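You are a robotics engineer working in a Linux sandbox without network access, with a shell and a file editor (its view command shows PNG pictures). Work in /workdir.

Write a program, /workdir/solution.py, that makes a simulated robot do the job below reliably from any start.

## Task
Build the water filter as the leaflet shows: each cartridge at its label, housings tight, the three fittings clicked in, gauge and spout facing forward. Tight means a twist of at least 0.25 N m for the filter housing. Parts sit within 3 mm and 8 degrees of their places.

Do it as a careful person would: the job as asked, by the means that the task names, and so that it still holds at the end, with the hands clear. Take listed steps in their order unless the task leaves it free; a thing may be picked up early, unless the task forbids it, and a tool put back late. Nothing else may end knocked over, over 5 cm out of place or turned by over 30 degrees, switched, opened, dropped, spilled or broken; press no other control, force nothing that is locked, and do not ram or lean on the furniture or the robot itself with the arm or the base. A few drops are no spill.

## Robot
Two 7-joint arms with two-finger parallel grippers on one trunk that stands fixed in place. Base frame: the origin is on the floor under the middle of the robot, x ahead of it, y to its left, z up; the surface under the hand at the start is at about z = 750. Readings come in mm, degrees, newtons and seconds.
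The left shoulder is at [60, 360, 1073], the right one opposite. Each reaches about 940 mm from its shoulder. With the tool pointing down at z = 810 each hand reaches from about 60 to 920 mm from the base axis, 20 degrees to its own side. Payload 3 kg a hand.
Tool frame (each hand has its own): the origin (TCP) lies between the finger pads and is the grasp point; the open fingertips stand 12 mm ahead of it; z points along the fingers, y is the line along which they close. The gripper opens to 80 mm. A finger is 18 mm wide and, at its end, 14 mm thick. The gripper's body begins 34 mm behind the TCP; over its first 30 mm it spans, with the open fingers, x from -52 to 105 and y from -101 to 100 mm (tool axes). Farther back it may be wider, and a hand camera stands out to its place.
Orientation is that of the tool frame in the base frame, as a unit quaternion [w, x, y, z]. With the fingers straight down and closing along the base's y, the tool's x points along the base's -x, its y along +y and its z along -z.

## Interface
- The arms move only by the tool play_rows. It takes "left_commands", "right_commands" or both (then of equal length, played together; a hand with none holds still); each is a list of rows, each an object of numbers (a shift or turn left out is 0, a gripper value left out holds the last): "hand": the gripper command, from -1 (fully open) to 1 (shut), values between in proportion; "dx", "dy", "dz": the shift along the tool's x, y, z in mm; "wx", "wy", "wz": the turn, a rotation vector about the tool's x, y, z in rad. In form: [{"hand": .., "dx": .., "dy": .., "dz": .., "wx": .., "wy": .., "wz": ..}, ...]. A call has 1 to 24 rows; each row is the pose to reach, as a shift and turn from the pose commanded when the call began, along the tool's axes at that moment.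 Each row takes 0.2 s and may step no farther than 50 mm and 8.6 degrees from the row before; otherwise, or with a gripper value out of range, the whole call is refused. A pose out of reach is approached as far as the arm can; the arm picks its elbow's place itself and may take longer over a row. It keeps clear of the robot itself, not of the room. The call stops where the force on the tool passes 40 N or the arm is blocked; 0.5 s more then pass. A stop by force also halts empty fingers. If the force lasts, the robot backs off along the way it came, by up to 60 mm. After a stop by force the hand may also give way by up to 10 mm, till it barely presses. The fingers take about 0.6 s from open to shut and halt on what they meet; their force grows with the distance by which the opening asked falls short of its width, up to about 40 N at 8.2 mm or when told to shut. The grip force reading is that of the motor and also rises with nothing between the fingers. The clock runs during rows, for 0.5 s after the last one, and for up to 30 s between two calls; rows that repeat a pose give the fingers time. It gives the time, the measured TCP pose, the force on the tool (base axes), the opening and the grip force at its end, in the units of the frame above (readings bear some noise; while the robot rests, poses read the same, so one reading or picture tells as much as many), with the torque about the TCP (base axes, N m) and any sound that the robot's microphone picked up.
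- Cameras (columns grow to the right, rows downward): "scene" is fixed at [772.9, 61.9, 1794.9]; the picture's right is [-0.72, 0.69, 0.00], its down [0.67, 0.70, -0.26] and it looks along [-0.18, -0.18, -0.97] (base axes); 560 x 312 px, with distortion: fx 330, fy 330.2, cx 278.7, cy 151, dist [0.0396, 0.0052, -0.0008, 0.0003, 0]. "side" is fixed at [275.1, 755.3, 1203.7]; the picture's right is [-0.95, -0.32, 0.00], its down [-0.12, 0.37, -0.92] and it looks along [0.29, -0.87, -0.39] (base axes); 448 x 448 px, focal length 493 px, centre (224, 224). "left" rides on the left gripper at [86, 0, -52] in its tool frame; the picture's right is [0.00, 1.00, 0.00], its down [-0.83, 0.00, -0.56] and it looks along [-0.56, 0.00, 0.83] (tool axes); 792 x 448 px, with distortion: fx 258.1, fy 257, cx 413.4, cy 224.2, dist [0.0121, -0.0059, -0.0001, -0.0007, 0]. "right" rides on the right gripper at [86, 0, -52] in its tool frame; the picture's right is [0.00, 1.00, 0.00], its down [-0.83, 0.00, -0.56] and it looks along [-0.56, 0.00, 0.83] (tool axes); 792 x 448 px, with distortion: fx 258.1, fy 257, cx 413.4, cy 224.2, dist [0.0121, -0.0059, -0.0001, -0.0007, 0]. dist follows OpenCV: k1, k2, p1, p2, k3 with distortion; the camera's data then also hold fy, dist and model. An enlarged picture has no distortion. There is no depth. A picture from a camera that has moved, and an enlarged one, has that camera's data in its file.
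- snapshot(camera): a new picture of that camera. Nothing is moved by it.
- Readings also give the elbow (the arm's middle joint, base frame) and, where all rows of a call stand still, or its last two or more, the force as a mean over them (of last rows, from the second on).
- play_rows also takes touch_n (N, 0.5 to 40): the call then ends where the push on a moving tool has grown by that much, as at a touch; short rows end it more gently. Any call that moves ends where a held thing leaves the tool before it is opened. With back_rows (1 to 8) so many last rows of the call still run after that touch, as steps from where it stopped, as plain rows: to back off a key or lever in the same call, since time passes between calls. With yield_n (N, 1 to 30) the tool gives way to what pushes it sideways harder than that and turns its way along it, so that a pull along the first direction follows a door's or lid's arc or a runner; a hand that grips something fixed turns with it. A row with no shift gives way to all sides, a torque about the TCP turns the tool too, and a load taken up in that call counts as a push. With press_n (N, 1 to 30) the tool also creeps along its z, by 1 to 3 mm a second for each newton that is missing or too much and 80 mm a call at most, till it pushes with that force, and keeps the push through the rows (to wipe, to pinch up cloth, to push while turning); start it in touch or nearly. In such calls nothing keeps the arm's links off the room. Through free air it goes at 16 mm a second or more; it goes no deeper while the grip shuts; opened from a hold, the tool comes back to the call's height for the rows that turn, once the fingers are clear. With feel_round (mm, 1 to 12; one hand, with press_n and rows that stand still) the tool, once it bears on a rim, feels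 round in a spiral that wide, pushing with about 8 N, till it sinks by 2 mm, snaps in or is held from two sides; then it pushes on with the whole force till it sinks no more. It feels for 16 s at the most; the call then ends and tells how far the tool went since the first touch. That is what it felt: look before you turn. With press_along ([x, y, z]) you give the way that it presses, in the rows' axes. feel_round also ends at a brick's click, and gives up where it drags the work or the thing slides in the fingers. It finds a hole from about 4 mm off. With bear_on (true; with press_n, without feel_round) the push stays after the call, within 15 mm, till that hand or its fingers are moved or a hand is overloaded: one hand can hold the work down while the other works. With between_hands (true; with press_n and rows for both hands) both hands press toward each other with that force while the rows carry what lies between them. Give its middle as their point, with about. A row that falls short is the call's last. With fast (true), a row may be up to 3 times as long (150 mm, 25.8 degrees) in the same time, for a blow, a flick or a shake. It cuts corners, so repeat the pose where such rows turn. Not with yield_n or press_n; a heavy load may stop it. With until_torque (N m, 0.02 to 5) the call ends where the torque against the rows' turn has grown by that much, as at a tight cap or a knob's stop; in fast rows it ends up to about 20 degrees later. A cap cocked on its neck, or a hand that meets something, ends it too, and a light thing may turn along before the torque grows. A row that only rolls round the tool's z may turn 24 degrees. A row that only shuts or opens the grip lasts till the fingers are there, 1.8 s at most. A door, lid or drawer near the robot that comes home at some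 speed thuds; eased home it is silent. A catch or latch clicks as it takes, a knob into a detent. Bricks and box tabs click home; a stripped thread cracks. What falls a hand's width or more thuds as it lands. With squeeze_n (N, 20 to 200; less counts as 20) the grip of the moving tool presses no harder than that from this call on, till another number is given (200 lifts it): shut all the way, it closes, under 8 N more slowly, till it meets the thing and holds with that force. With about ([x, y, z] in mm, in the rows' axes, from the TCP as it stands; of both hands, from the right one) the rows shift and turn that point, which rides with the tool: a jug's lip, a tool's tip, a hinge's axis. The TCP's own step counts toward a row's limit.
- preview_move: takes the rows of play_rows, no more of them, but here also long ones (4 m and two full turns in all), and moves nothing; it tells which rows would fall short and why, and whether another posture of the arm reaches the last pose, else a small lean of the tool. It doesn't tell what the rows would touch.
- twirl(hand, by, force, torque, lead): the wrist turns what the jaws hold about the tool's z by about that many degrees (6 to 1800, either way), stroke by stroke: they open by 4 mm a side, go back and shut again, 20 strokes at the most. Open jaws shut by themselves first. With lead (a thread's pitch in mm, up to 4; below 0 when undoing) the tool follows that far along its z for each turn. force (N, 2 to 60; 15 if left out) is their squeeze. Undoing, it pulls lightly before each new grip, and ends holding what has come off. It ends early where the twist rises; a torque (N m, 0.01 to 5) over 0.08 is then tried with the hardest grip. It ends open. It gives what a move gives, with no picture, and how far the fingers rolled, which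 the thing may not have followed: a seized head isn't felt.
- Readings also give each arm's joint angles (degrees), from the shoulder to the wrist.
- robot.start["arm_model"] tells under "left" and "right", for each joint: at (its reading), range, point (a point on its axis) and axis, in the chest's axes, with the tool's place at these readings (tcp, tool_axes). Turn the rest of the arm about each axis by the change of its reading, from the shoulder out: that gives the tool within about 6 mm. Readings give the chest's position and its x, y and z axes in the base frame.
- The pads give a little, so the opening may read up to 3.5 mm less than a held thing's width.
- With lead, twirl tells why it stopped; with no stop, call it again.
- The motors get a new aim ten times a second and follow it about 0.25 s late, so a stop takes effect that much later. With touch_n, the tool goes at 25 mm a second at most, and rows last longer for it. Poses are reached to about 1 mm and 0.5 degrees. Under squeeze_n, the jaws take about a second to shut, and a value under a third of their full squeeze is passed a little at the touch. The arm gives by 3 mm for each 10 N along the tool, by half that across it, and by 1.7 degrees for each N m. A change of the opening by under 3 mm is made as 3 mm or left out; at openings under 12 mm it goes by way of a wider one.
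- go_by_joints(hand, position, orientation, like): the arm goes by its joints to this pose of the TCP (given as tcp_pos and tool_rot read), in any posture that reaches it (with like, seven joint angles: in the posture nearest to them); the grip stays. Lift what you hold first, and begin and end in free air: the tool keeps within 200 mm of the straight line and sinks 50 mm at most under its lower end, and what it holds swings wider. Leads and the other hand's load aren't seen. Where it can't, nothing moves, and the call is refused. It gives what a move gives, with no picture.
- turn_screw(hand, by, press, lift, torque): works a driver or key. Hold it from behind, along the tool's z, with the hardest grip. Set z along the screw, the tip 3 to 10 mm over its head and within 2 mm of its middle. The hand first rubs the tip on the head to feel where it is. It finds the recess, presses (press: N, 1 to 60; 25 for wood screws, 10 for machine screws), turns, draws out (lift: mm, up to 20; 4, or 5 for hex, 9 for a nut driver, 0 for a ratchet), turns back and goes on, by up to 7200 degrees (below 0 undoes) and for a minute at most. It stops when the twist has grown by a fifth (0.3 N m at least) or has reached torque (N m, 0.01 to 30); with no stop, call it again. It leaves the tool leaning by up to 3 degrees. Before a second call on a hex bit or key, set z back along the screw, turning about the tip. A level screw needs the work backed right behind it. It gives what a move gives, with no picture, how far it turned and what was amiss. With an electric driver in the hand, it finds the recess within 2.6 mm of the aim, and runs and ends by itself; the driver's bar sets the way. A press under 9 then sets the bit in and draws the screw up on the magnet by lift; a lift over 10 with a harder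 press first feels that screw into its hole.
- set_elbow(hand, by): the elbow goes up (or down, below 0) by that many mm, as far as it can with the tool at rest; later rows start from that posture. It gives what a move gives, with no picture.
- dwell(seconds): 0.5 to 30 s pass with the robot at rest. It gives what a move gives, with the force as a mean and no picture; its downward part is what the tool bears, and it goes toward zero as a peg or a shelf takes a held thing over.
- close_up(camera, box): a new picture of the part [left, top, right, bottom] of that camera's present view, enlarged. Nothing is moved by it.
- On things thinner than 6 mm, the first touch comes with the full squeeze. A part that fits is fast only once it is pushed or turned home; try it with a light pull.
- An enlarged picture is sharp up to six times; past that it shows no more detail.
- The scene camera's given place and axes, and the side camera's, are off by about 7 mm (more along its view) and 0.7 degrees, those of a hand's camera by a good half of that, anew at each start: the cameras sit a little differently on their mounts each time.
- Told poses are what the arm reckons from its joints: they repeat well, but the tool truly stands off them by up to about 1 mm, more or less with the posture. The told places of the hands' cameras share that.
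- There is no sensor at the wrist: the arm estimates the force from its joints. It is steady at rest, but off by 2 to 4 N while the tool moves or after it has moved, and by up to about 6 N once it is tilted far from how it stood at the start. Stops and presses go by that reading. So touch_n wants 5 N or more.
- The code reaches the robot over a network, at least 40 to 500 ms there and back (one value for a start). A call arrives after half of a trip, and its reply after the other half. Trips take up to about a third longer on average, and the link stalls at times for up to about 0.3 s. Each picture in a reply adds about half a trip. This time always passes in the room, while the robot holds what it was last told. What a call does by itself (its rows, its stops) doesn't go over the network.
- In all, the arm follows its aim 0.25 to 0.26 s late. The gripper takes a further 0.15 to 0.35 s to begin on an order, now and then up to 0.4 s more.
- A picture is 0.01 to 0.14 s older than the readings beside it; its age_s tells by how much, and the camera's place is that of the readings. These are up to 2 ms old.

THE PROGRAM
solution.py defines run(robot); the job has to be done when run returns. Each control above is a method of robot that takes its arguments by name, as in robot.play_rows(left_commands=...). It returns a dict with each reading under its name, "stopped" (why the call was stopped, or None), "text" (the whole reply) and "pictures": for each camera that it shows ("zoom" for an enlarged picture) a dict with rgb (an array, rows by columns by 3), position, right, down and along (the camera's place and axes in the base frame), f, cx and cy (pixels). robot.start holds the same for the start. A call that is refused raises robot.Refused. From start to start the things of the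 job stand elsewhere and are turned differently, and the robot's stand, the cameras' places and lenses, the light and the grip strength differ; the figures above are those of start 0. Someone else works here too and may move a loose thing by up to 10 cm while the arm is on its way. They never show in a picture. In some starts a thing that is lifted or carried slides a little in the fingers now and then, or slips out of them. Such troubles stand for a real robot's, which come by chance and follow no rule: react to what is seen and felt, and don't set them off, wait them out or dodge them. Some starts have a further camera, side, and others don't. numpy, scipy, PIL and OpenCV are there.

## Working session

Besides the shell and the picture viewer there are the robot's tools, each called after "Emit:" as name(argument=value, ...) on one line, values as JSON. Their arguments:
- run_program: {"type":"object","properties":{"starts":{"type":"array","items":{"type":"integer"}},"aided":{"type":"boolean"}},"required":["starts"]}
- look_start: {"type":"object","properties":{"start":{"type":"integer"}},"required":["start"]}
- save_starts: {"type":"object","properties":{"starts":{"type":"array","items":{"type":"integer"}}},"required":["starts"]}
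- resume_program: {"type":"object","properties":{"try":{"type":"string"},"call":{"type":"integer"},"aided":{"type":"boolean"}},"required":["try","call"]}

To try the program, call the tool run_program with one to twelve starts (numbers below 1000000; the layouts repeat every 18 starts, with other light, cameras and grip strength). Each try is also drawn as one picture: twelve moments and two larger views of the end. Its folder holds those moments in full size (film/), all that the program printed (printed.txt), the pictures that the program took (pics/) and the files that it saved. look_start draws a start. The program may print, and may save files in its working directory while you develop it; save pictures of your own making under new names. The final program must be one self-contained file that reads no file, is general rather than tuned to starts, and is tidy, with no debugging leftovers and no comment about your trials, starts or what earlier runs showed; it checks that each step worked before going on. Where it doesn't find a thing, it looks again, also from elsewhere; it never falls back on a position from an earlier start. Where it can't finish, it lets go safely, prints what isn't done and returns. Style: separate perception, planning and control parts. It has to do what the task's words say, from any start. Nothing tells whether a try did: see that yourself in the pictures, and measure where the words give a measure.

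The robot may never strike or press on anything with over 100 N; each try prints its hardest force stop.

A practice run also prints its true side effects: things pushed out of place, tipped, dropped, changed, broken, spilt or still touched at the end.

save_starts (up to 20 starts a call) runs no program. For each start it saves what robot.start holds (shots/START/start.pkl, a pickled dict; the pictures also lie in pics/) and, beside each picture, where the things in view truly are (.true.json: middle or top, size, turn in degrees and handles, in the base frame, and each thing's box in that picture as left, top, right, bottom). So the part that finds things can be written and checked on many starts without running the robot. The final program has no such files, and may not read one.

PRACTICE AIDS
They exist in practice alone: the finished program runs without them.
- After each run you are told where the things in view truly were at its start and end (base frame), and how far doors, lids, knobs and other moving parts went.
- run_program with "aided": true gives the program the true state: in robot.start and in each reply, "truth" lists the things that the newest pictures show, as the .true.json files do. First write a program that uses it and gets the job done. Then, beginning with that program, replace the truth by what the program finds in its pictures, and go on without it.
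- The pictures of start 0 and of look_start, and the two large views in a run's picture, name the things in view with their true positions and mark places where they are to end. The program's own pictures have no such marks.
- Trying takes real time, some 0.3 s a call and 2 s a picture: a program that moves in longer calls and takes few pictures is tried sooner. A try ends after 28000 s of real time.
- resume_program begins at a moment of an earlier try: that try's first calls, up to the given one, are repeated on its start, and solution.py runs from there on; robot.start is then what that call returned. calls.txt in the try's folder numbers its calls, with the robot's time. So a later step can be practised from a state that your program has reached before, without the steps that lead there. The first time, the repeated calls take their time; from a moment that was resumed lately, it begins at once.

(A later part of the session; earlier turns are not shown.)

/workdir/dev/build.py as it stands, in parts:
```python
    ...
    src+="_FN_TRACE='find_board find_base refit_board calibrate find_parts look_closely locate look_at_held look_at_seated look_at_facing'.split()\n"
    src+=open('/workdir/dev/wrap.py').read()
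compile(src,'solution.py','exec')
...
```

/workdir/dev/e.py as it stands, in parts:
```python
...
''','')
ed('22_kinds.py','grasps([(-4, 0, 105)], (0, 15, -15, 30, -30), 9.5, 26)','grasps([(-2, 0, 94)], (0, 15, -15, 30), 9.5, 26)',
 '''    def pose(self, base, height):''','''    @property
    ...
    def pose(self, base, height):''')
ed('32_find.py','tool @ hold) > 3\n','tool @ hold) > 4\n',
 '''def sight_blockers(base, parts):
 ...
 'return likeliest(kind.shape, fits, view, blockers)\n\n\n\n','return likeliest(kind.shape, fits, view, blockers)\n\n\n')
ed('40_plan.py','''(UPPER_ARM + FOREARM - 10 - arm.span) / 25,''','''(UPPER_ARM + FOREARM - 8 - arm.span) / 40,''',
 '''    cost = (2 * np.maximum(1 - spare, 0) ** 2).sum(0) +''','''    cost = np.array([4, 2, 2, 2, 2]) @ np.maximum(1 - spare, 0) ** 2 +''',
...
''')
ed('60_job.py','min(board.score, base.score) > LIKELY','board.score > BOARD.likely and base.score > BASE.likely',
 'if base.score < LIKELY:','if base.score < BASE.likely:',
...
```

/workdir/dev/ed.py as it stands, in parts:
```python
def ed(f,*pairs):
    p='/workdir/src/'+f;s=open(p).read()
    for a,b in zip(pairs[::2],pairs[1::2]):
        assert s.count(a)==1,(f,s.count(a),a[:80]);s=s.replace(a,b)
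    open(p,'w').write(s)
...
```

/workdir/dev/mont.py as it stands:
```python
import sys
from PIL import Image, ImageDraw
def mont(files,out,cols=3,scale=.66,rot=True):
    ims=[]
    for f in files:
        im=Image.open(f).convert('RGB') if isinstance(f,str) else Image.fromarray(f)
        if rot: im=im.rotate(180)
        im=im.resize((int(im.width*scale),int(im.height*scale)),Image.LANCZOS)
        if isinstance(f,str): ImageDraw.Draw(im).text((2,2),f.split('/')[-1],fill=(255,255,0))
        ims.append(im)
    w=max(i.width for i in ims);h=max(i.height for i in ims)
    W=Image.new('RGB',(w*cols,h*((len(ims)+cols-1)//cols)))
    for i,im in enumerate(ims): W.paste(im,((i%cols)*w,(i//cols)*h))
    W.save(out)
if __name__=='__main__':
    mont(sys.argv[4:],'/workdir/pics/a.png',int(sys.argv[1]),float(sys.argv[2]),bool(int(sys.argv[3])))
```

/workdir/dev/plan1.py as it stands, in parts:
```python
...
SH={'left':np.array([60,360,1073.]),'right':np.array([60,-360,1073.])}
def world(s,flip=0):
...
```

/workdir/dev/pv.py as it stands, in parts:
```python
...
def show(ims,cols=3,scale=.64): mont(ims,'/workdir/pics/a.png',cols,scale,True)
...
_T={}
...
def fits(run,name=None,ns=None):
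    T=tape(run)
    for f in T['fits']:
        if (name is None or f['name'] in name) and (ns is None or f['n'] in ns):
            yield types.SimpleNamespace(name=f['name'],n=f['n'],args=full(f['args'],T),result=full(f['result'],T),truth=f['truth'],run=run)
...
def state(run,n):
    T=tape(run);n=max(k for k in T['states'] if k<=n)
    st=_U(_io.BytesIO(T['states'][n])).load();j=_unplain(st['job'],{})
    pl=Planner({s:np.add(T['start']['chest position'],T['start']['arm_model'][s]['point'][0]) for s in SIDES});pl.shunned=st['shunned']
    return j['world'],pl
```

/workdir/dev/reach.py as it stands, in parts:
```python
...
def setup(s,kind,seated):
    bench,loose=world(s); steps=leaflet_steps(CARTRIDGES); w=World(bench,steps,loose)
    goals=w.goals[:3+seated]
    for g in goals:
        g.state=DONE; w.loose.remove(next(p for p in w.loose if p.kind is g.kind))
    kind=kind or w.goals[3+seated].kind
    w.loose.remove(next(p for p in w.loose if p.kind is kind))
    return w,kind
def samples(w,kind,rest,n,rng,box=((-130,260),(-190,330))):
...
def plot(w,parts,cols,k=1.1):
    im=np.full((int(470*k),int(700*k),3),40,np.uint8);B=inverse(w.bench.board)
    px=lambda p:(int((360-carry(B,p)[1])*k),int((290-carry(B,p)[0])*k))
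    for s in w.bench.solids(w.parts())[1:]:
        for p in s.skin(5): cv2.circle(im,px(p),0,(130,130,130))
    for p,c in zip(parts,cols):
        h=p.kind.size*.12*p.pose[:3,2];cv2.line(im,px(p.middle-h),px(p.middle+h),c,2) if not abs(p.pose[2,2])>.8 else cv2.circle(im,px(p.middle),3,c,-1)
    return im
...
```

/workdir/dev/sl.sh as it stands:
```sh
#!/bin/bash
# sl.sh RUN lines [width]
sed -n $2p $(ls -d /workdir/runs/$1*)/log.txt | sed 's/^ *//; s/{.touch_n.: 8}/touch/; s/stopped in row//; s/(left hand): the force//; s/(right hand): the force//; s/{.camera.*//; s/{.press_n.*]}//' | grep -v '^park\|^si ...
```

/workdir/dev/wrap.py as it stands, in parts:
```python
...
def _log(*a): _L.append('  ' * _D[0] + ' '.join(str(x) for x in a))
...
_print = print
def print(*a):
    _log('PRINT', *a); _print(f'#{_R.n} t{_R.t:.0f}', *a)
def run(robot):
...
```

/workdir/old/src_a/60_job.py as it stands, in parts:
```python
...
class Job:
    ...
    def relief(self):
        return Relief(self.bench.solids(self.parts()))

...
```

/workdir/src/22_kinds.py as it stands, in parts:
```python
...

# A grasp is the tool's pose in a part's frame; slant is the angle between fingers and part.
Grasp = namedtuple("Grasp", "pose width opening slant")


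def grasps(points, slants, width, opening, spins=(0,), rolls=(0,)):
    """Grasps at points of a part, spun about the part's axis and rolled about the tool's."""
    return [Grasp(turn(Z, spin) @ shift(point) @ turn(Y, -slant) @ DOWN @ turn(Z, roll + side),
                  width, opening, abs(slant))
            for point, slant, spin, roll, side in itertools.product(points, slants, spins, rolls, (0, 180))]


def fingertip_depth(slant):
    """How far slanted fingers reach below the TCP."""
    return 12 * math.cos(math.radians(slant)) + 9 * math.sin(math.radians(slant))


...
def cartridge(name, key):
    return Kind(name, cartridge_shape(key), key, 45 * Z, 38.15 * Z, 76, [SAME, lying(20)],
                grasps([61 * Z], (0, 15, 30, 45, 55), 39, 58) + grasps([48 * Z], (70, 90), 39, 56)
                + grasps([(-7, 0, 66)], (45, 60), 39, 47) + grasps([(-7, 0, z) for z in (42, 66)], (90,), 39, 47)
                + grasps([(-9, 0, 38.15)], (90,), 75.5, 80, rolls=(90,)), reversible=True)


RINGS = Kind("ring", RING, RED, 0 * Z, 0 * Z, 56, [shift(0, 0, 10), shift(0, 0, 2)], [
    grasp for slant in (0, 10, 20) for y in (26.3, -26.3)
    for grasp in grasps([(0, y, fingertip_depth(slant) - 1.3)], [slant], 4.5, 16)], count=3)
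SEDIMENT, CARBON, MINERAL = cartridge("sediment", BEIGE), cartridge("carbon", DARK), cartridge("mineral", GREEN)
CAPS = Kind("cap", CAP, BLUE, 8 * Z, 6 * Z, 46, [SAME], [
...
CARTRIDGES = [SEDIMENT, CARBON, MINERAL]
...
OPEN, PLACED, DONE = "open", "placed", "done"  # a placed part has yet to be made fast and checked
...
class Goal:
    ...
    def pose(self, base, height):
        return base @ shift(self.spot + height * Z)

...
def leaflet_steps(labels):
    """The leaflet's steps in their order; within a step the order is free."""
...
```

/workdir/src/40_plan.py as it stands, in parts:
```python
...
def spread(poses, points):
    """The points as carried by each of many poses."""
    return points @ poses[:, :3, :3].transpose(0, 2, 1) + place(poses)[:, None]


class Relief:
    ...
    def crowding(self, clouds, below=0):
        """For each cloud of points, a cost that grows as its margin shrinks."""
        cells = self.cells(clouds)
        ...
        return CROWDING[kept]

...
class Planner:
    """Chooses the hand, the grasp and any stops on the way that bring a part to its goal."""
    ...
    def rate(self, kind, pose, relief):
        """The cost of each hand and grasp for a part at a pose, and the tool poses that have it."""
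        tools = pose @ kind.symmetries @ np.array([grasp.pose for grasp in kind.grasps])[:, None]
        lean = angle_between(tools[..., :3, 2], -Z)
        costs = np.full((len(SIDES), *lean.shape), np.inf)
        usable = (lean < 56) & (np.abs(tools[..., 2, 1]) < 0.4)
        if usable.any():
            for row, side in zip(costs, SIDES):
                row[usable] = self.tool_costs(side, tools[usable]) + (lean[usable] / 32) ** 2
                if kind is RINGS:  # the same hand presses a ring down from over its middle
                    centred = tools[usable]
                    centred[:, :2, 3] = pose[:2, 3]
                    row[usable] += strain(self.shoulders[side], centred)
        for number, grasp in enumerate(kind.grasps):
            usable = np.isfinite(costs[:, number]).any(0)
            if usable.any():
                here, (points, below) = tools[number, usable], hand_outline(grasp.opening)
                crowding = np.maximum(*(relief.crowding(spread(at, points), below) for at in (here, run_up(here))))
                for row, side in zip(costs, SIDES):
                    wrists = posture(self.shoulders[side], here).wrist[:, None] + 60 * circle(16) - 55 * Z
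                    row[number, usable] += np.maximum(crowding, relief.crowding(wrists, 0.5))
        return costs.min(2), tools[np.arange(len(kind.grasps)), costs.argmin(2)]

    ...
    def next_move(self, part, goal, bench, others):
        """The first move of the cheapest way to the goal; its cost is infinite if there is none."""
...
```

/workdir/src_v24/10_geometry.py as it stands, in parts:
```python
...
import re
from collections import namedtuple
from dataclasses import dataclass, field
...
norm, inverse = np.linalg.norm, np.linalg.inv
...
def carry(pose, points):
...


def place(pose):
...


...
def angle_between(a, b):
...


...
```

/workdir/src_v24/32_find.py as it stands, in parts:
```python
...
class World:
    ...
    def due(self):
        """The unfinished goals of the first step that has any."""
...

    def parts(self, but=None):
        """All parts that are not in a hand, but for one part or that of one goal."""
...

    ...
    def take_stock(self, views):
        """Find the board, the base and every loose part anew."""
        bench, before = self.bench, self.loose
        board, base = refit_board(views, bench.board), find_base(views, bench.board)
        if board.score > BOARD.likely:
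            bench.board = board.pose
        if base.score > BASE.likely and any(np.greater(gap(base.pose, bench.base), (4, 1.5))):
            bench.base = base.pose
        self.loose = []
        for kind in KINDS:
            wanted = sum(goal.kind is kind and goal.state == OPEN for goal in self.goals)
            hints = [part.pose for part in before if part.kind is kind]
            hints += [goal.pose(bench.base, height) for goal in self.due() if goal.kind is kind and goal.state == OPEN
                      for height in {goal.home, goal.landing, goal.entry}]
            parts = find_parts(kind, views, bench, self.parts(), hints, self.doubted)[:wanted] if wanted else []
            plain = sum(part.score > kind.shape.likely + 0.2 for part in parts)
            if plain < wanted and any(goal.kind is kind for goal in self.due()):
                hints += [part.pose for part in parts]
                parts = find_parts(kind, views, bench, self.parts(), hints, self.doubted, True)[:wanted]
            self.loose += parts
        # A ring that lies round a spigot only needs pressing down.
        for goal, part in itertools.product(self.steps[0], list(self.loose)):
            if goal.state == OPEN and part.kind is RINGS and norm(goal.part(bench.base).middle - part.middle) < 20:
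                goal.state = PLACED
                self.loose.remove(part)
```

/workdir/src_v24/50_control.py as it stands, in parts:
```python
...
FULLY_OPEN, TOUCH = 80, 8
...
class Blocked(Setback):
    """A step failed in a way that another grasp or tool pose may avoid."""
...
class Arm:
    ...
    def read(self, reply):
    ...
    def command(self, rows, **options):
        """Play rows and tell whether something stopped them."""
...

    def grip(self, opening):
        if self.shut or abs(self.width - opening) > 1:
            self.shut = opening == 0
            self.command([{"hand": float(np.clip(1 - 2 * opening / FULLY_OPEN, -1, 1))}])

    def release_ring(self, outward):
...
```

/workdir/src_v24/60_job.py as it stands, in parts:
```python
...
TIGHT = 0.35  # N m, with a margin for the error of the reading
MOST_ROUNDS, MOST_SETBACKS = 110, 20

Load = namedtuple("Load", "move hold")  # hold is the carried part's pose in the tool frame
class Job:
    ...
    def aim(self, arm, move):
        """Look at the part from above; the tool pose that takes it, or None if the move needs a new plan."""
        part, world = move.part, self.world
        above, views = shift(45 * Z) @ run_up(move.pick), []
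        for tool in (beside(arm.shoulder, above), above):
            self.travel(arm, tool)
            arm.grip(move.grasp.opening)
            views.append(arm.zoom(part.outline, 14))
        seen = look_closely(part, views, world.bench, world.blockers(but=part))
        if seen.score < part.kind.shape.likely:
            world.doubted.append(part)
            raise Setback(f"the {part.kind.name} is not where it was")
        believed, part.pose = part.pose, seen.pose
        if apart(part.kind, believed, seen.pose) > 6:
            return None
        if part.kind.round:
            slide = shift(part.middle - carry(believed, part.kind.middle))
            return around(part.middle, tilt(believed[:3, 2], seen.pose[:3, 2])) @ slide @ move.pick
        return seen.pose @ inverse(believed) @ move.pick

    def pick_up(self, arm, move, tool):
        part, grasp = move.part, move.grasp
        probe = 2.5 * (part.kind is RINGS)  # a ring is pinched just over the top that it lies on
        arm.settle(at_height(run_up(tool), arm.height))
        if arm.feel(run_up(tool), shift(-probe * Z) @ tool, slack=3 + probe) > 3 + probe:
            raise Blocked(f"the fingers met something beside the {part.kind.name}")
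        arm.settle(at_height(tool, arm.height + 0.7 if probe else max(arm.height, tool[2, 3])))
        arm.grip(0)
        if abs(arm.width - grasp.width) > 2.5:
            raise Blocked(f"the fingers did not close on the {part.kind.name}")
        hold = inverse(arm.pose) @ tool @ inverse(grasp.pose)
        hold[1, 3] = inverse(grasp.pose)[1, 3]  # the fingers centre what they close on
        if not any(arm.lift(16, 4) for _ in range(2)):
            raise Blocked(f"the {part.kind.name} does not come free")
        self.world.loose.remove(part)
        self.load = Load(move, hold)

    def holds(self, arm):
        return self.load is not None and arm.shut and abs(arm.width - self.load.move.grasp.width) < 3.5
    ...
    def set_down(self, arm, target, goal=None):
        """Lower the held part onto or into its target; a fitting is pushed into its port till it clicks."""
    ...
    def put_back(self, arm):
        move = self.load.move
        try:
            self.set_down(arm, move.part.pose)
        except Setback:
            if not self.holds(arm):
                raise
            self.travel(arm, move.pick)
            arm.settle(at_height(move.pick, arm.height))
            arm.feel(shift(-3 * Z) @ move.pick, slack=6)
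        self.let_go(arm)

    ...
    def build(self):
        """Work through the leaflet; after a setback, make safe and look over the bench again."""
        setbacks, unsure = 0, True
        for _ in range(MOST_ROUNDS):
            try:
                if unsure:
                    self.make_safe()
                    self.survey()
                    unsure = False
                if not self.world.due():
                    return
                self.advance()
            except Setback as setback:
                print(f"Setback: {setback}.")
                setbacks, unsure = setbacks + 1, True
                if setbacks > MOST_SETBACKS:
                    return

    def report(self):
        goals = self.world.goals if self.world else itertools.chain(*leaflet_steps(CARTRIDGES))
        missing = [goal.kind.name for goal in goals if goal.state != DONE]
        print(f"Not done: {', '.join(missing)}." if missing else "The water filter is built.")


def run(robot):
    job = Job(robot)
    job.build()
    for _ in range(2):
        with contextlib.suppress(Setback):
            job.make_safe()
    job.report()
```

View /workdir/pics/a.png

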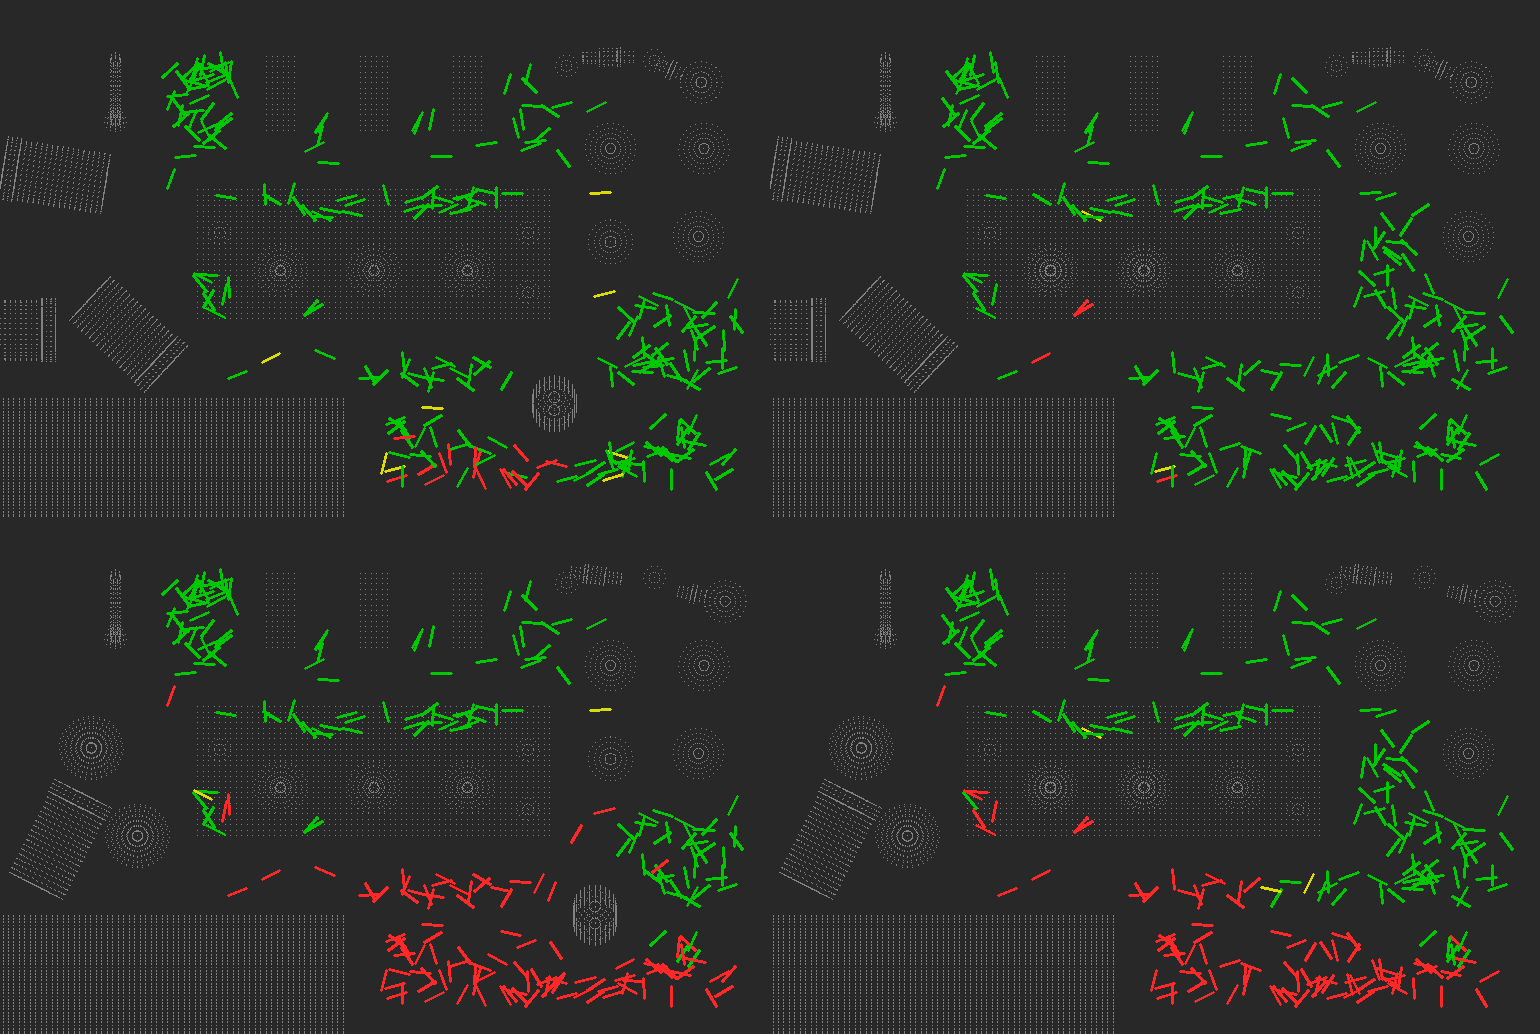

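```bash
cd /workdir/dev; python - <<'E'
from ed import *
ed('22_kinds.py','''# A grasp is the tool's pose in a part's frame; slant is the angle between fingers and part.
Grasp = namedtuple("Grasp", "pose width opening slant")''','''# A grasp is the tool's pose in a part's frame; slant is the angle between fingers and part.
# A risky grasp is used only where it has to be; a soft one shuts no farther than its width.
Grasp = namedtuple("Grasp", "pose width opening slant risk soft")''',
'''def grasps(points, slants, width, opening, spins=(0,), rolls=(0,)):''','''def grasps(points, slants, width, opening, spins=(0,), rolls=(0,), risk=0, soft=False):''',
'''width, opening, abs(slant))''','''width, opening, abs(slant), risk, soft)''',
'''                + grasps([(-7, 0, 66)], (45, 60), 39, 47) + grasps([(-7, 0, z) for z in (42, 66)], (90,), 39, 47)
                + grasps([(-9, 0, 38.15)], (90,), 75.5, 80, rolls=(90,)), reversible=True)''',
'''                + grasps([(-7, 0, 66)], (45, 60), 39, 47, risk=2)
                + grasps([(-7, 0, z) for z in (42, 66)], (90,), 39, 47, risk=2)
                + grasps([(-9, 0, 38.15)], (90,), 75.5, 80, rolls=(90,), risk=4), reversible=True)''',
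'''    for grasp in grasps([(0, y, fingertip_depth(slant) - 1.3)], [slant], 4.5, 16)], count=3)''',
'''    for grasp in grasps([(0, y, fingertip_depth(slant) - 1.3)], [slant], 4.5, 16)]
    + grasps([8.5 * Z], (0, 18), 52, 64, risk=14, soft=True), count=3)''')
ed('40_plan.py','''row[number, usable] += np.maximum(crowding, relief.crowding(wrists, 0.5))''','''row[number, usable] += np.maximum(crowding, relief.crowding(wrists, 0.5)) + grasp.risk''')
ed('50_control.py','''    def grip(self, opening):
        if self.shut or abs(self.width - opening) > 1:
            self.shut = opening == 0
            self.command([{"hand": float(np.clip(1 - 2 * opening / FULLY_OPEN, -1, 1))}])
''','''    def spread(self, opening):
        if self.shut or abs(self.width - opening) > 1:
            self.shut = False
            self.command([{"hand": max(1 - 2 * opening / FULLY_OPEN, -1)}])

    def grip(self, opening=0):
        self.shut = True
        self.command([{"hand": 1 - 2 * opening / FULLY_OPEN}])
''')
import re
p='/workdir/src/60_job.py';s=open(p).read()
s=s.replace('arm.grip(0)','arm.GRIP()').replace('arm.grip(','arm.open_to(').replace('arm.GRIP()','arm.grip()');open(p,'w').write(s)
ed('50_control.py','def spread(self','def open_to(self')
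ed('60_job.py','''probe = 2.5 * (part.kind is RINGS)  # a ring is pinched just over the top that it lies on''',
'''probe = 2.5 * (part.kind is RINGS and not grasp.soft)  # a ring is pinched just over the top that it lies on''',
'''        arm.grip()
        if abs(arm.width - grasp.width) > 2.5:
            raise Blocked(f"the fingers did not''','''        arm.grip(grasp.width if grasp.soft else 0)
        if abs(arm.width - grasp.width) > 2.5:
            raise Blocked(f"the fingers did not''',
'''        self.load = Load(move, hold)

    def holds''','''        self.load = Load(move._replace(pick=tool), hold)

    def holds''',
'''        if kind is RINGS:
            arm.release_ring''','''        if kind is RINGS and not move.grasp.soft:
            arm.release_ring''',
'''self.set_down(arm, move.part.pose)''','''self.set_down(arm, move.pick @ inverse(move.grasp.pose))''',
'''MOST_ROUNDS, MOST_SETBACKS = 110, 20''','''MOST_ROUNDS, MOST_SETBACKS = 120, 8  # setbacks count for as long as no further part gets done''',
'''        setbacks, unsure = 0, True
''','''        setbacks, unsure = Counter(), True
''','''                setbacks, unsure = setbacks + 1, True
                if setbacks > MOST_SETBACKS:
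                    return

    def report(self):
        goals = self.world.goals if self.world else itertools.chain(*leaflet_steps(CARTRIDGES))
        missing = [goal.kind.name for goal in goals if goal.state != DONE]
        print(f"Not done: {', '.join(missing)}." if missing else "The water filter is built.")
''','''                setbacks[len(self.missing())] += 1
                if max(setbacks.values()) > MOST_SETBACKS:
                    return
                unsure = True

    def missing(self):
        goals = self.world.goals if self.world else itertools.chain(*leaflet_steps(CARTRIDGES))
        return [goal.kind.name for goal in goals if goal.state != DONE]
''','''    job.report()''','''    print(f"Not done: {', '.join(job.missing())}." if job.missing() else "The water filter is built.")''')
ed('10_geometry.py','from collections import namedtuple','from collections import Counter, namedtuple')
ed('32_find.py','''        # A ring that lies round a spigot only needs pressing down.
        for goal, part in itertools.product(self.steps[0], list(self.loose)):
            if goal.state == OPEN and part.kind is RINGS and norm(goal.part(bench.base).middle - part.middle) < 20:''',
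'''        # A ring that lies squarely over its boss only needs pressing down.
        for goal, part in itertools.product(self.steps[0], list(self.loose)):
            if goal.state == OPEN and part.kind is RINGS and norm((goal.part(bench.base).middle - part.middle)[:2]) < 4:''')
E
grep -n "grip(\|open_to(" ../src/*.py | cut -c1-140; grep -n "STATE\|PRINT" ../runs/024_start55/log.txt | head; grep -n "STATE\|PRINT" ../runs/024_start62/log.txt | head -20;  for r in 56 61 63; do grep "STATE\|PRINT" ../runs/024_start$r/log.txt | grep -B3 -m1 "is seen"; done
```

```text
../src/50_control.py:143:    def open_to(self, opening):
../src/50_control.py:148:    def grip(self, opening=0):
../src/60_job.py:153:            arm.open_to(move.grasp.opening)
../src/60_job.py:174:        arm.grip(grasp.width if grasp.soft else 0)
../src/60_job.py:250:            arm.open_to(move.grasp.opening)
../src/60_job.py:301:        arm.open_to(49)
../src/60_job.py:322:        arm.grip()
../src/60_job.py:334:        arm.open_to(stroke.grasp.opening - 4)
../src/60_job.py:347:            arm.open_to(stroke.grasp.opening - 4)
../src/60_job.py:384:                arm.open_to(arm.width + 12)
95:STATE 34 t54 done 0
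150:STATE 60 t120 done 1
179:PRINT Setback: DROP ring row 8/12 at [689.0, -100.0, 843.0].
240:STATE 88 t159 done 1
263:PRINT Setback: the ring is not seated.
323:STATE 112 t224 done 1
343:PRINT Setback: the ring is not seated.
402:STATE 133 t287 done 1
422:PRINT Setback: the ring is not seated.
482:STATE 154 t346 done 1
95:STATE 34 t54 done 0
125:PRINT Setback: DROP ring row 9/12 at [771.0, 116.0, 843.0].
187:STATE 63 t129 done 0
209:PRINT Setback: the ring is not seated.
275:STATE 86 t196 done 0
299:PRINT Setback: the fingers met something beside the ring.
364:STATE 110 t262 done 0
418:PRINT Setback: the ring is not seated.
482:STATE 148 t347 done 0
503:PRINT Setback: the ring is not seated.
568:STATE 170 t412 done 0
589:PRINT Setback: the ring is not seated.
652:STATE 192 t474 done 0
673:PRINT Setback: the ring is not seated.
738:STATE 214 t540 done 0
760:PRINT Setback: the ring is not seated.
827:STATE 237 t606 done 0
848:PRINT Setback: the ring is not seated.
911:STATE 259 t669 done 0
932:PRINT Setback: the ring is not seated.
STATE 176 t326 done 3
STATE 199 t387 done 4
STATE 220 t419 done 5
PRINT Setback: no mineral is seen where a hand can take it.
STATE 188 t386 done 3
STATE 210 t417 done 4
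STATE 230 t444 done 5
PRINT Setback: no mineral is seen where a hand can take it.
STATE 191 t388 done 3
STATE 213 t448 done 4
STATE 235 t476 done 5
PRINT Setback: no mineral is seen where a hand can take it.
```

```bash
cd /workdir/dev; sed -i 's/risk=14, soft/risk=5, soft/' ../src/22_kinds.py; cat > a.py <<'E'
from pv import *
from pv import _T
lean=lambda T:f"{angle_between(T[:3,2],-Z):.0f}"
def chain(w,pl,part,goal):
    B=inverse(w.bench.board)
    for _ in range(4):
        t0=time.time();m=pl.next_move(part,goal,w.bench,w.parts(but=part))
        print('  ',part.kind.name,carry(B,part.middle).round(),part.pose[:3,2].round(1),m.side,f"cost{m.cost:.1f} slant{m.grasp.slant} w{m.grasp.width}/{m.grasp.opening} lean {lean(m.pick)}>{lean(m.drop)} {'GOAL' if m.goal else ''} {time.time()-t0:.1f}s")
        if m.goal or np.isinf(m.cost): break
        part.pose=m.drop@inverse(m.grasp.pose)
if __name__=='__main__':
  for run,n in (('024_start56',220),('024_start61',230),('024_start63',235),('024_start60',300),('024_start57',300)):
    w,pl=state(run,n);print(run,place(w.bench.board).round())
    for g in w.due():
        for p in w.loose:
            if p.kind is g.kind: chain(w,pl,p,g)
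    _T.clear()
  for run,n in (('024_start55',88),('024_start62',63),('024_start62',110),('024_start54',150)):
    w,pl=state(run,n+12);f=[f for f in fits(run,['find_parts']) if f.args[0] is RINGS and f.n<=n+12][-1]
    print(run,[(g.state) for g in w.steps[0]])
    for g in w.steps[0]:
        for p in f.result:
            if norm(p.middle-g.part(w.bench.base).middle)<30 and g.state!=DONE: g.state=OPEN;print('  off',(p.middle-g.part(w.bench.base).middle).round(1));chain(w,pl,p,g)
E
python a.py
```

```text
024_start56 [690. -34. 755.]
   mineral [153. 107.  20.] [-1.   0.1  0. ] left cost35.9 slant90 w39/47 lean 20>0  3.1s
   mineral [125. 250.  20.] [-0.5  0.9  0. ] left cost14.9 slant45 w39/58 lean 45>45  3.2s
   mineral [-125. -175.   38.] [ 0. -0.  1.] right cost1.7 slant0 w39/58 lean 0>0 GOAL 0.3s
024_start61 [590.  16. 755.]
   mineral [148. -53.  20.] [-0.6  0.8  0. ] left costinf slant0 w39/58 lean 90>0 GOAL 0.3s
024_start63 [642.  17. 755.]
   mineral [170. -64.  20.] [0.1 1.  0. ] right cost29.7 slant90 w75.5/80 lean 20>20  3.3s
   mineral [-125. -300.   20.] [-0.5  0.9  0. ] right cost11.9 slant45 w39/58 lean 45>45  4.2s
   mineral [-125. -300.   38.] [-0.  0.  1.] right cost2.4 slant0 w39/58 lean 0>0 GOAL 0.4s
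024_start60 [740.  68. 755.]
   mineral [189.   6.  15.] [0.4 0.9 0. ] left costinf slant0 w39/58 lean 90>0 GOAL 0.2s
   carbon [-151.  315.   20.] [-0.  1.  0.] left cost12.4 slant45 w39/58 lean 45>45  4.1s
   carbon [100. 225.  38.] [ 0. -0.  1.] left cost2.6 slant15 w39/58 lean 15>15 GOAL 0.2s
024_start57 [589.  66. 755.]
   carbon [344.  66.  15.] [-0.2  1.   0. ] left costinf slant0 w39/58 lean 90>0 GOAL 0.2s
024_start55 ['done', 'placed', 'open']
  off [ 4.8  5.3 -3.1]
   ring [72.  6. 38.] [0.1 0.2 1. ] right cost12.4 slant0 w52/64 lean 13>0 GOAL 1.3s
024_start62 ['placed', 'open', 'open']
  off [11.2 -9.9 -4.2]
   ring [79. 76. 37.] [ 0.2 -0.2  1. ] left cost14.5 slant18 w52/64 lean 0>18 GOAL 0.6s
024_start62 ['open', 'open', 'open']
024_start54 ['done', 'done', 'placed']
  off [  5.2 -12.3  -6.2]
   ring [ 74. -99.  36.] [ 0.1 -0.3  1. ] right cost15.0 slant0 w52/64 lean 16>0 GOAL 1.1s
```

```bash
cd /workdir/dev; cat > a.py <<'E'
from reach import *
ims=[];P=Planner(SH)
for s,seated in ((13,0),(13,1),(13,2),(12,0),(12,1),(12,2)):
    w,kind=setup(s,None,seated);rng=np.random.default_rng(1)
    parts,rel=samples(w,kind,kind.rests[1],120,rng,((112,200),(-150,120)));t0=time.time()
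    ok=np.array([P.rate(kind,p.pose,rel)[0].min() for p in parts])
    print(s,seated,np.isfinite(ok).mean(),time.time()-t0)
    ims.append(plot(w,parts,[(0,200,0) if c<12 else (220,220,0) if c<99 else (255,40,40) for c in ok],1.3)[60:400,220:730])
show(ims,3,1)
E
python a.py
```

```text
13 0 0.9416666666666667 7.280242919921875
13 1 0.875 8.669093132019043
13 2 0.8083333333333333 7.846848487854004
12 0 0.725 4.564242601394653
12 1 0.575 4.570934534072876
12 2 0.36666666666666664 4.72813868522644
```

View /workdir/pics/a.png

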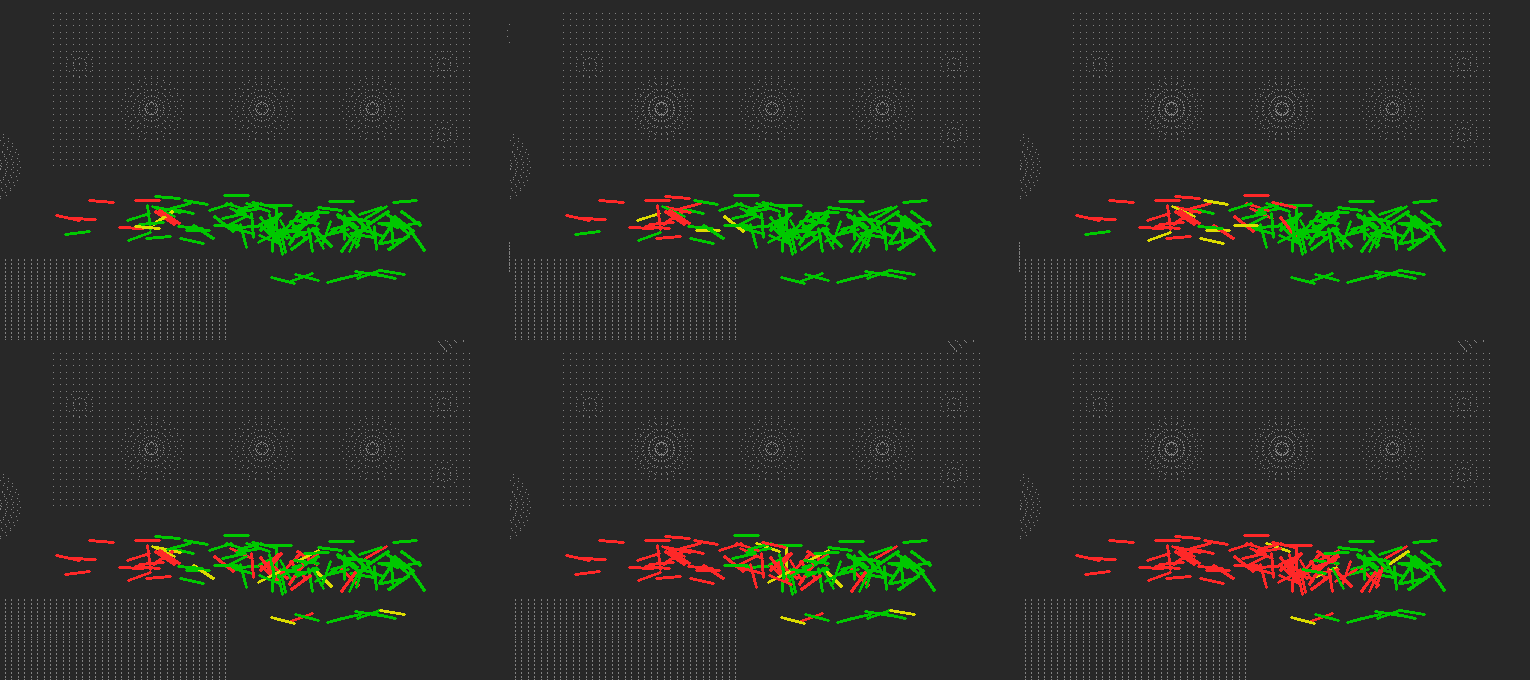

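```bash
cd /workdir; python - <<'E'
p='dev/wrap.py';s=open(p).read()
s=s.replace('''def print(*a):
    _log('PRINT', *a); _print(f'#{_R.n} t{_R.t:.0f}', *a)''','''_SAID = []
def print(*a):
    _log('PRINT', *a); _print(f'#{_R.n} t{_R.t:.0f}', *a); _SAID.append(a)
    if len(_SAID) > 2 and _SAID[-3:] == [a] * 3 and 'is seen' in a[0]: raise KeyboardInterrupt''')
open(p,'w').write(s)
E
python dev/build.py resume=024_start55:88 "stop=sum(g.state==DONE for g in job.world.goals)>=3"
```

```text
resume at 88
```

Emit:
resume_program(try="024_start55", call=88, aided=true)

```text
start 55: the program ran to its end; ended at 431 s after 102 calls; force stops 0; side effects: none; picture: runs/025_start55/film.png
truly, at the start (base frame, mm): sealing ring middle [495.0, 0.0, 765.0], turned -90.0 degrees; sediment cartridge middle [840.0, 94.0, 788.0], turned -134.0 degrees; end cap middle [640.0, 207.0, 761.0], turned 28.0 degrees; sealing ring middle [495.0, -85.0, 765.0], turned -90.0 degrees; carbon cartridge middle [630.0, 130.0, 793.0], turned -90.0 degrees; end cap middle [530.0, 201.0, 761.0], turned 41.0 degrees; sealing ring middle [495.0, -170.0, 765.0], turned -90.0 degrees; mineral cartridge middle [726.0, 221.0, 793.0], turned 45.0 degrees; end cap middle [545.0, 130.0, 761.0], turned -90.0 degrees; filter housing middle [700.0, -300.0, 802.0], turned -90.0 degrees; filter housing middle [700.0, -385.0, 802.0], turned -90.0 degrees; filter housing middle [620.0, -342.0, 802.0], turned -90.0 degrees; hose connector middle [442.0, 109.0, 763.0], turned -84.0 degrees; pressure gauge middle [455.0, 192.0, 763.0], turned -96.0 degrees; spout middle [493.0, -320.0, 815.0], turned -90.0 degrees; filter kit board middle [590.0, -85.0, 759.0], turned -90.0 degrees
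truly, at the end (base frame, mm): sealing ring middle [657.0, 1.0, 783.0], turned -98.0 degrees; sediment cartridge middle [840.0, 94.0, 788.0], turned -134.0 degrees; end cap middle [640.0, 207.0, 761.0], turned 28.0 degrees; sealing ring middle [658.0, -82.0, 792.0], turned -120.0 degrees; carbon cartridge middle [630.0, 130.0, 793.0], turned -90.0 degrees; end cap middle [530.0, 201.0, 761.0], turned 41.0 degrees; sealing ring middle [495.0, -170.0, 765.0], turned -90.0 degrees; mineral cartridge middle [726.0, 221.0, 793.0], turned 45.0 degrees; end cap middle [545.0, 130.0, 761.0], turned -90.0 degrees; filter housing middle [700.0, -300.0, 802.0], turned -90.0 degrees; filter housing middle [700.0, -385.0, 802.0], turned -90.0 degrees; filter housing middle [620.0, -342.0, 802.0], turned -90.0 degrees; hose connector middle [442.0, 109.0, 763.0], turned -84.0 degrees; pressure gauge middle [455.0, 192.0, 763.0], turned -96.0 degrees; spout middle [493.0, -320.0, 815.0], turned -90.0 degrees; spray bottle trigger middle [681.0, -707.0, 975.0], turned to -0.0 degrees (shut 0.0, open 20.0)
truly, parts that move: red hot water paddle turns from 0 (shut) to 20 (open) degrees: -0 at the start, -0 to -0 on the way, -0 at the end; spray bottle trigger turns from 0 (shut) to 20 (open) degrees: -0 at the start, -0 to -0 on the way, -0 at the end
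#100 t174 Setback: the ring is not seated.
#123 t236 Setback: the fingers did not close on the ring.
#146 t304 Setback: the ring is not seated.
#167 t367 Setback: the ring is not seated.
#188 t426 Setback: the ring is not seated.
#190 t431 Not done: ring, ring, mineral, carbon, sediment, cap, cap, cap, housing, housing, housing, gauge, connector, spout.
calls 190 pics 34 t 431 cpu 131
```

```bash
cd /workdir; bash dev/sl.sh 025 1,400 190 | grep -v "find_parts\|^[a-z]*\[\|^= *$\|overview\|snapshot" | sed -n 1,100p | grep -v "^#[0-9]* t[0-9]* [lr] [0-9][0-9]r" | head -75
```

```text
STATE 91 t160 done 1
revisit(Goal(ring y0 placed 0))
#92 t163 r 7r dx-135.32 dy230.14 dz139.60 wz0.09  -> [665.6, -109.2, 869.1] F[-1.5, 0.2, -1.2] T[-0.14, -0.3, -0.25] w25.6 
#93 close_up pic1 
= [656.5 -83.8 780.8 z[-0.001, -0.0, 1.0] yaw-0.2] s0.66
finish(right, Goal(ring y0 placed 0))
press_ring(right, Goal(ring y0 placed 0))
#94 t164 r 2r dx-0.15 dy26.37 dz0.42  -> [656.2, -85.2, 869.1] F[-0.8, -0.3, -0.2] T[-0.09, -0.21, -0.2] w25.6 
#95 t165 r 1r hand-0.23  -> [656.2, -84.8, 869.2] F[-1.2, -0.4, -0.2] T[-0.07, -0.25, -0.19] w48.6 
#97 t172 r 4r dx0.20 dy-0.13 dz5.19 touch -> [656.6, -84.6, 798.7] F[0.1, -0.5, 1.1] T[-0.02, 0.21, 0.05] w48.4 STOP  4 
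#98 t174 r 7r dx-0.19 dy0.25 dz-70.88  -> [656.3, -84.2, 869.2] F[-1.4, 0.2, -1.4] T[0.0, -0.12, -0.12] w48.6 
#99 close_up pic2 
= [656.7 -83.8 780.7 z[-0.001, -0.001, 1.0] yaw-0.2] s0.66
#100 close_up pic3 
look_at_seated(ring, [656.7 -83.8 782.7 z[-0.001, -0.001, 1.0] yaw-0.2])
= [655.9 -78.5 791.0 z[-0.119, 0.3, 0.946] yaw0.0] s0.85
PRINT Setback: the ring is not seated.
make_safe()
#101 t176 r 4r dx0.03 dy0.29 dz-75.11 wx0.01  -> [656.0, -83.8, 943.8] F[0.3, -1.2, -1.8] T[0.08, -0.02, -0.09] w48.6 
survey()
#105 t184 l 6r dx110.02 dy235.50 dz-0.18  -> [500.3, 226.2, 1010.7] F[1.1, -2.4, 0.4] T[0.23, -0.02, 0.11] w79.9 
#107 t186 l 4r dx-139.64 dy31.46 dz0.28  -> [639.7, 194.5, 1010.9] F[1.0, -2.3, 0.0] T[0.1, 0.01, -0.04] w79.9 
= list
#109 t188 l 7r dx267.40 dy80.16 dz-69.93 wz-0.43  -> [431.1, 379.5, 1080.8] F[2.8, -3.6, 0.4] T[0.38, 0.15, 0.11] w79.9 
#110 t190 r 4r dx-70.09 dy84.68 dz70.14 wz0.44  -> [500.2, -295.0, 1009.8] F[-1.2, 0.1, -0.2] T[0.0, -0.25, -0.29] w48.6 
#112 t192 r 4r dx-118.42 dy77.17 dz0.02  -> [639.9, -275.0, 1010.0] F[-1.1, -0.6, -0.6] T[-0.01, -0.06, -0.09] w48.6 
= list
take_stock()
refit_board([589.6 -84.9 755.0 z[0.0, 0.0, 1.0] yaw0.1])
= [589.6 -83.7 755.0 z[0.0, 0.0, 1.0] yaw0.1] s0.72
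find_base([589.6 -84.9 755.0 z[0.0, 0.0, 1.0] yaw0.1])
= [656.2 -84.0 781.0 z[0.0, 0.0, 1.0] yaw-0.2] s0.82 cpu10
= None cpu32
= None cpu33
STATE 113 t192 done 1
carry_out(Move(ring[655.3, -78.7, 793.6] z[-0.12, 0.32, 0.94] yaw-1 s0.67 right cost12.8 slant0 w52 pick[654.3 -76.0 801.6 z[0.12, -0.318, -0.941] yaw-82.6] drop[656.7 -83.8 804.7 z[0.001, 0
#117 t228 r 1r hand-0.60  -> [580.7, -76.2, 873.9] F[-1.0, 0.5, -0.5] T[0.03, -0.17, -0.01] w63.6 
#118 close_up pic9 
#119 t229 r 2r dx0.19 dy-70.27 dz-0.03  -> [649.4, -65.8, 879.1] F[-1.1, 0.5, -1.6] T[0.03, -0.22, -0.05] w63.6 
#120 close_up pic10 
= ring[654.8, -79.0, 792.9] z[-0.11, 0.33, 0.94] yaw-4 s0.86 | true [655.0, -80.0, 793.0] err [-0.17  0.99 -0.08]
= [653.9 -76.2 800.9 z[0.106, -0.327, -0.939] yaw-82.6]
#121 t230 r 1r dx-0.28 dy-0.31 dz0.44 wx-0.01 wy0.01  -> [650.5, -65.4, 879.3] F[-1.4, 1.1, -1.3] T[-0.2, -0.15, -0.15] w63.6 
#123 t236 r 1r hand-0.30  -> [654.3, -76.8, 800.9] F[-1.6, -0.2, -0.4] T[-0.16, -0.19, -0.04] w56.1 
PRINT Setback: the fingers did not close on the ring.
make_safe()
#124 t237 r 1r hand-0.70  -> [654.3, -76.8, 801.0] F[-1.4, -0.2, -0.6] T[-0.16, -0.17, -0.06] w68.2 
#125 t240 r 8r dx48.51 dy-8.53 dz-135.21  -> [654.4, -76.9, 944.1] F[-0.6, 1.8, -1.0] T[-0.12, -0.07, -0.31] w68.2 
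survey()
#129 t250 l 6r dx-0.24 dy260.05 dz0.23  -> [501.4, 175.4, 1008.9] F[0.5, 0.1, 0.1] T[-0.14, -0.07, 0.07] w79.9 
#131 t252 l 4r dx-139.58 dy-29.62 dz-0.48  -> [640.3, 146.6, 1011.1] F[1.7, -2.3, 1.3] T[0.22, 0.11, -0.03] w79.9 
= list
#133 t255 l 8r dx209.02 dy234.00 dz-69.27  -> [432.1, 380.3, 1079.4] F[-0.3, -2.5, 0.1] T[0.06, -0.29, 0.0] w79.9 
#134 t256 r 3r dx-69.60 dy36.36 dz69.98  -> [500.0, -343.6, 1008.9] F[-1.1, 0.6, 0.7] T[-0.11, -0.18, 0.03] w68.2 
#136 t259 r 4r dx-140.00 dy19.54 dz-0.43  -> [639.0, -324.3, 1010.6] F[-0.9, 0.5, -0.8] T[-0.09, -0.09, -0.2] w68.2 
= list
take_stock()
refit_board([589.6 -83.7 755.0 z[0.0, 0.0, 1.0] yaw0.1])
= [589.6 -84.4 755.0 z[0.0, 0.0, 1.0] yaw0.1] s0.71
find_base([589.6 -83.7 755.0 z[0.0, 0.0, 1.0] yaw0.1])
= [655.6 -84.3 781.0 z[0.0, 0.0, 1.0] yaw-0.1] s0.79 cpu10
= None cpu32
= None cpu32
STATE 137 t259 done 1
revisit(Goal(ring y0 placed 0))
#138 t292 r 7r dx-4.67 dy262.64 dz140.25 wz-0.52  -> [644.5, -63.4, 869.2] F[-1.2, 0.3, -0.4] T[-0.08, -0.07, -0.17] w68.2 
#139 close_up pic16 
= [656.7 -83.8 780.9 z[-0.001, -0.001, 1.0] yaw-0.2] s0.76
finish(right, Goal(ring y0 placed 0))
press_ring(right, Goal(ring y0 placed 0))
#140 t294 r 2r dx-0.07 dy-24.88 dz-0.06  -> [656.7, -83.3, 869.5] F[-0.5, 0.2, -0.4] T[0.0, 0.08, -0.24] w68.2 
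#141 t295 r 1r hand-0.23  -> [656.7, -83.2, 869.4] F[-0.3, 0.2, -0.4] T[-0.01, 0.08, -0.23] w49.1 
#143 t302 r 4r dx0.79 dy-0.93 dz4.73 touch -> [656.7, -84.1, 798.5] F[0.2, 0.0, 1.8] T[0.09, -0.12, -0.05] w49.1 STOP  4 
#144 t304 r 7r dx-0.11 dy0.41 dz-71.26  -> [656.1, -84.6, 869.3] F[-0.7, 1.0, -1.4] T[-0.06, -0.1, -0.23] w49.1 
#145 close_up pic17 
```

```bash
cd /workdir/dev; python - <<'E'
from ed import *
ed('22_kinds.py','''# A risky grasp is used only where it has to be; a soft one shuts no farther than its width.
Grasp = namedtuple("Grasp", "pose width opening slant risk soft")''','''# A grasp with a risk is used only where it has to be.
Grasp = namedtuple("Grasp", "pose width opening slant risk")
RING_WALL = 4.5''',', risk=0, soft=False):',', risk=0):','abs(slant), risk, soft)','abs(slant), risk)',
'[slant], 4.5, 16)]','[slant], RING_WALL, 16)]','(0, 18), 52, 64, risk=5, soft=True)','(0, 18), 55.5, 64, risk=5)')
ed('50_control.py','''    def grip(self, opening=0):
        self.shut = True
        self.command([{"hand": 1 - 2 * opening / FULLY_OPEN}])''','''    def grip(self):
        self.shut = True
        self.command([{"hand": 1}])''')
ed('60_job.py','2.5 * (part.kind is RINGS and not grasp.soft)','2.5 * (grasp.width == RING_WALL)','arm.grip(grasp.width if grasp.soft else 0)','arm.grip()',
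'if kind is RINGS and not move.grasp.soft:','if move.grasp.width == RING_WALL:')
ed('32_find.py','''            if goal.state == OPEN and part.kind is RINGS and norm((goal.part(bench.base).middle - part.middle)[:2]) < 4:
''','''            squarely = part.pose[2, 2] > 0.99 and norm((goal.part(bench.base).middle - part.middle)[:2]) < 4
            if goal.state == OPEN and part.kind is RINGS and squarely:
''')
E
cd ..; python dev/build.py resume=024_start55:88 "stop=sum(g.state==DONE for g in job.world.goals)>=3"
```

```text
resume at 88
```

Emit:
resume_program(try="024_start55", call=88, aided=true)

```text
start 55: the program ran to its end; ended at 345 s after 87 calls; force stops 0; side effects: none; picture: runs/026_start55/film.png
truly, at the start (base frame, mm): sealing ring middle [495.0, 0.0, 765.0], turned -90.0 degrees; sediment cartridge middle [840.0, 94.0, 788.0], turned -134.0 degrees; end cap middle [640.0, 207.0, 761.0], turned 28.0 degrees; sealing ring middle [495.0, -85.0, 765.0], turned -90.0 degrees; carbon cartridge middle [630.0, 130.0, 793.0], turned -90.0 degrees; end cap middle [530.0, 201.0, 761.0], turned 41.0 degrees; sealing ring middle [495.0, -170.0, 765.0], turned -90.0 degrees; mineral cartridge middle [726.0, 221.0, 793.0], turned 45.0 degrees; end cap middle [545.0, 130.0, 761.0], turned -90.0 degrees; filter housing middle [700.0, -300.0, 802.0], turned -90.0 degrees; filter housing middle [700.0, -385.0, 802.0], turned -90.0 degrees; filter housing middle [620.0, -342.0, 802.0], turned -90.0 degrees; hose connector middle [442.0, 109.0, 763.0], turned -84.0 degrees; pressure gauge middle [455.0, 192.0, 763.0], turned -96.0 degrees; spout middle [493.0, -320.0, 815.0], turned -90.0 degrees; filter kit board middle [590.0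, -85.0, 759.0], turned -90.0 degrees
truly, at the end (base frame, mm): sealing ring middle [657.0, 1.0, 783.0], turned -98.0 degrees; sediment cartridge middle [840.0, 94.0, 788.0], turned -134.0 degrees; end cap middle [640.0, 207.0, 761.0], turned 28.0 degrees; sealing ring middle [657.0, -86.0, 783.0], turned -123.0 degrees; carbon cartridge middle [630.0, 130.0, 793.0], turned -90.0 degrees; end cap middle [530.0, 201.0, 761.0], turned 41.0 degrees; sealing ring middle [658.0, -170.0, 783.0], turned -93.0 degrees; mineral cartridge middle [726.0, 221.0, 793.0], turned 45.0 degrees; end cap middle [545.0, 130.0, 761.0], turned -90.0 degrees; filter housing middle [700.0, -300.0, 802.0], turned -90.0 degrees; filter housing middle [700.0, -385.0, 802.0], turned -90.0 degrees; filter housing middle [620.0, -342.0, 802.0], turned -90.0 degrees; hose connector middle [442.0, 109.0, 763.0], turned -84.0 degrees; pressure gauge middle [455.0, 192.0, 763.0], turned -96.0 degrees; spout middle [493.0, -320.0, 815.0], turned -90.0 degrees; filter base middle [642.0, -85.0, 783.0], turned -90.0 degrees
truly, parts that move: spray bottle trigger turns from 0 (shut) to 20 (open) degrees: -0 at the start, -0 to -0 on the way, -0 at the end; red hot water paddle turns from 0 (shut) to 20 (open) degrees: -0 at the start, -0 to -0 on the way, -0 at the end
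#100 t175 Setback: the ring is not seated.
#125 t243 Setback: a part slipped out of the fingers.
#175 t345 dev stop
calls 175 pics 24 t 345 cpu 66
```

```bash
cd /workdir; python dev/build.py resume=024_start63:235 "stop=sum(g.state==DONE for g in job.world.goals)>=6"
```

```text
resume at 235
```

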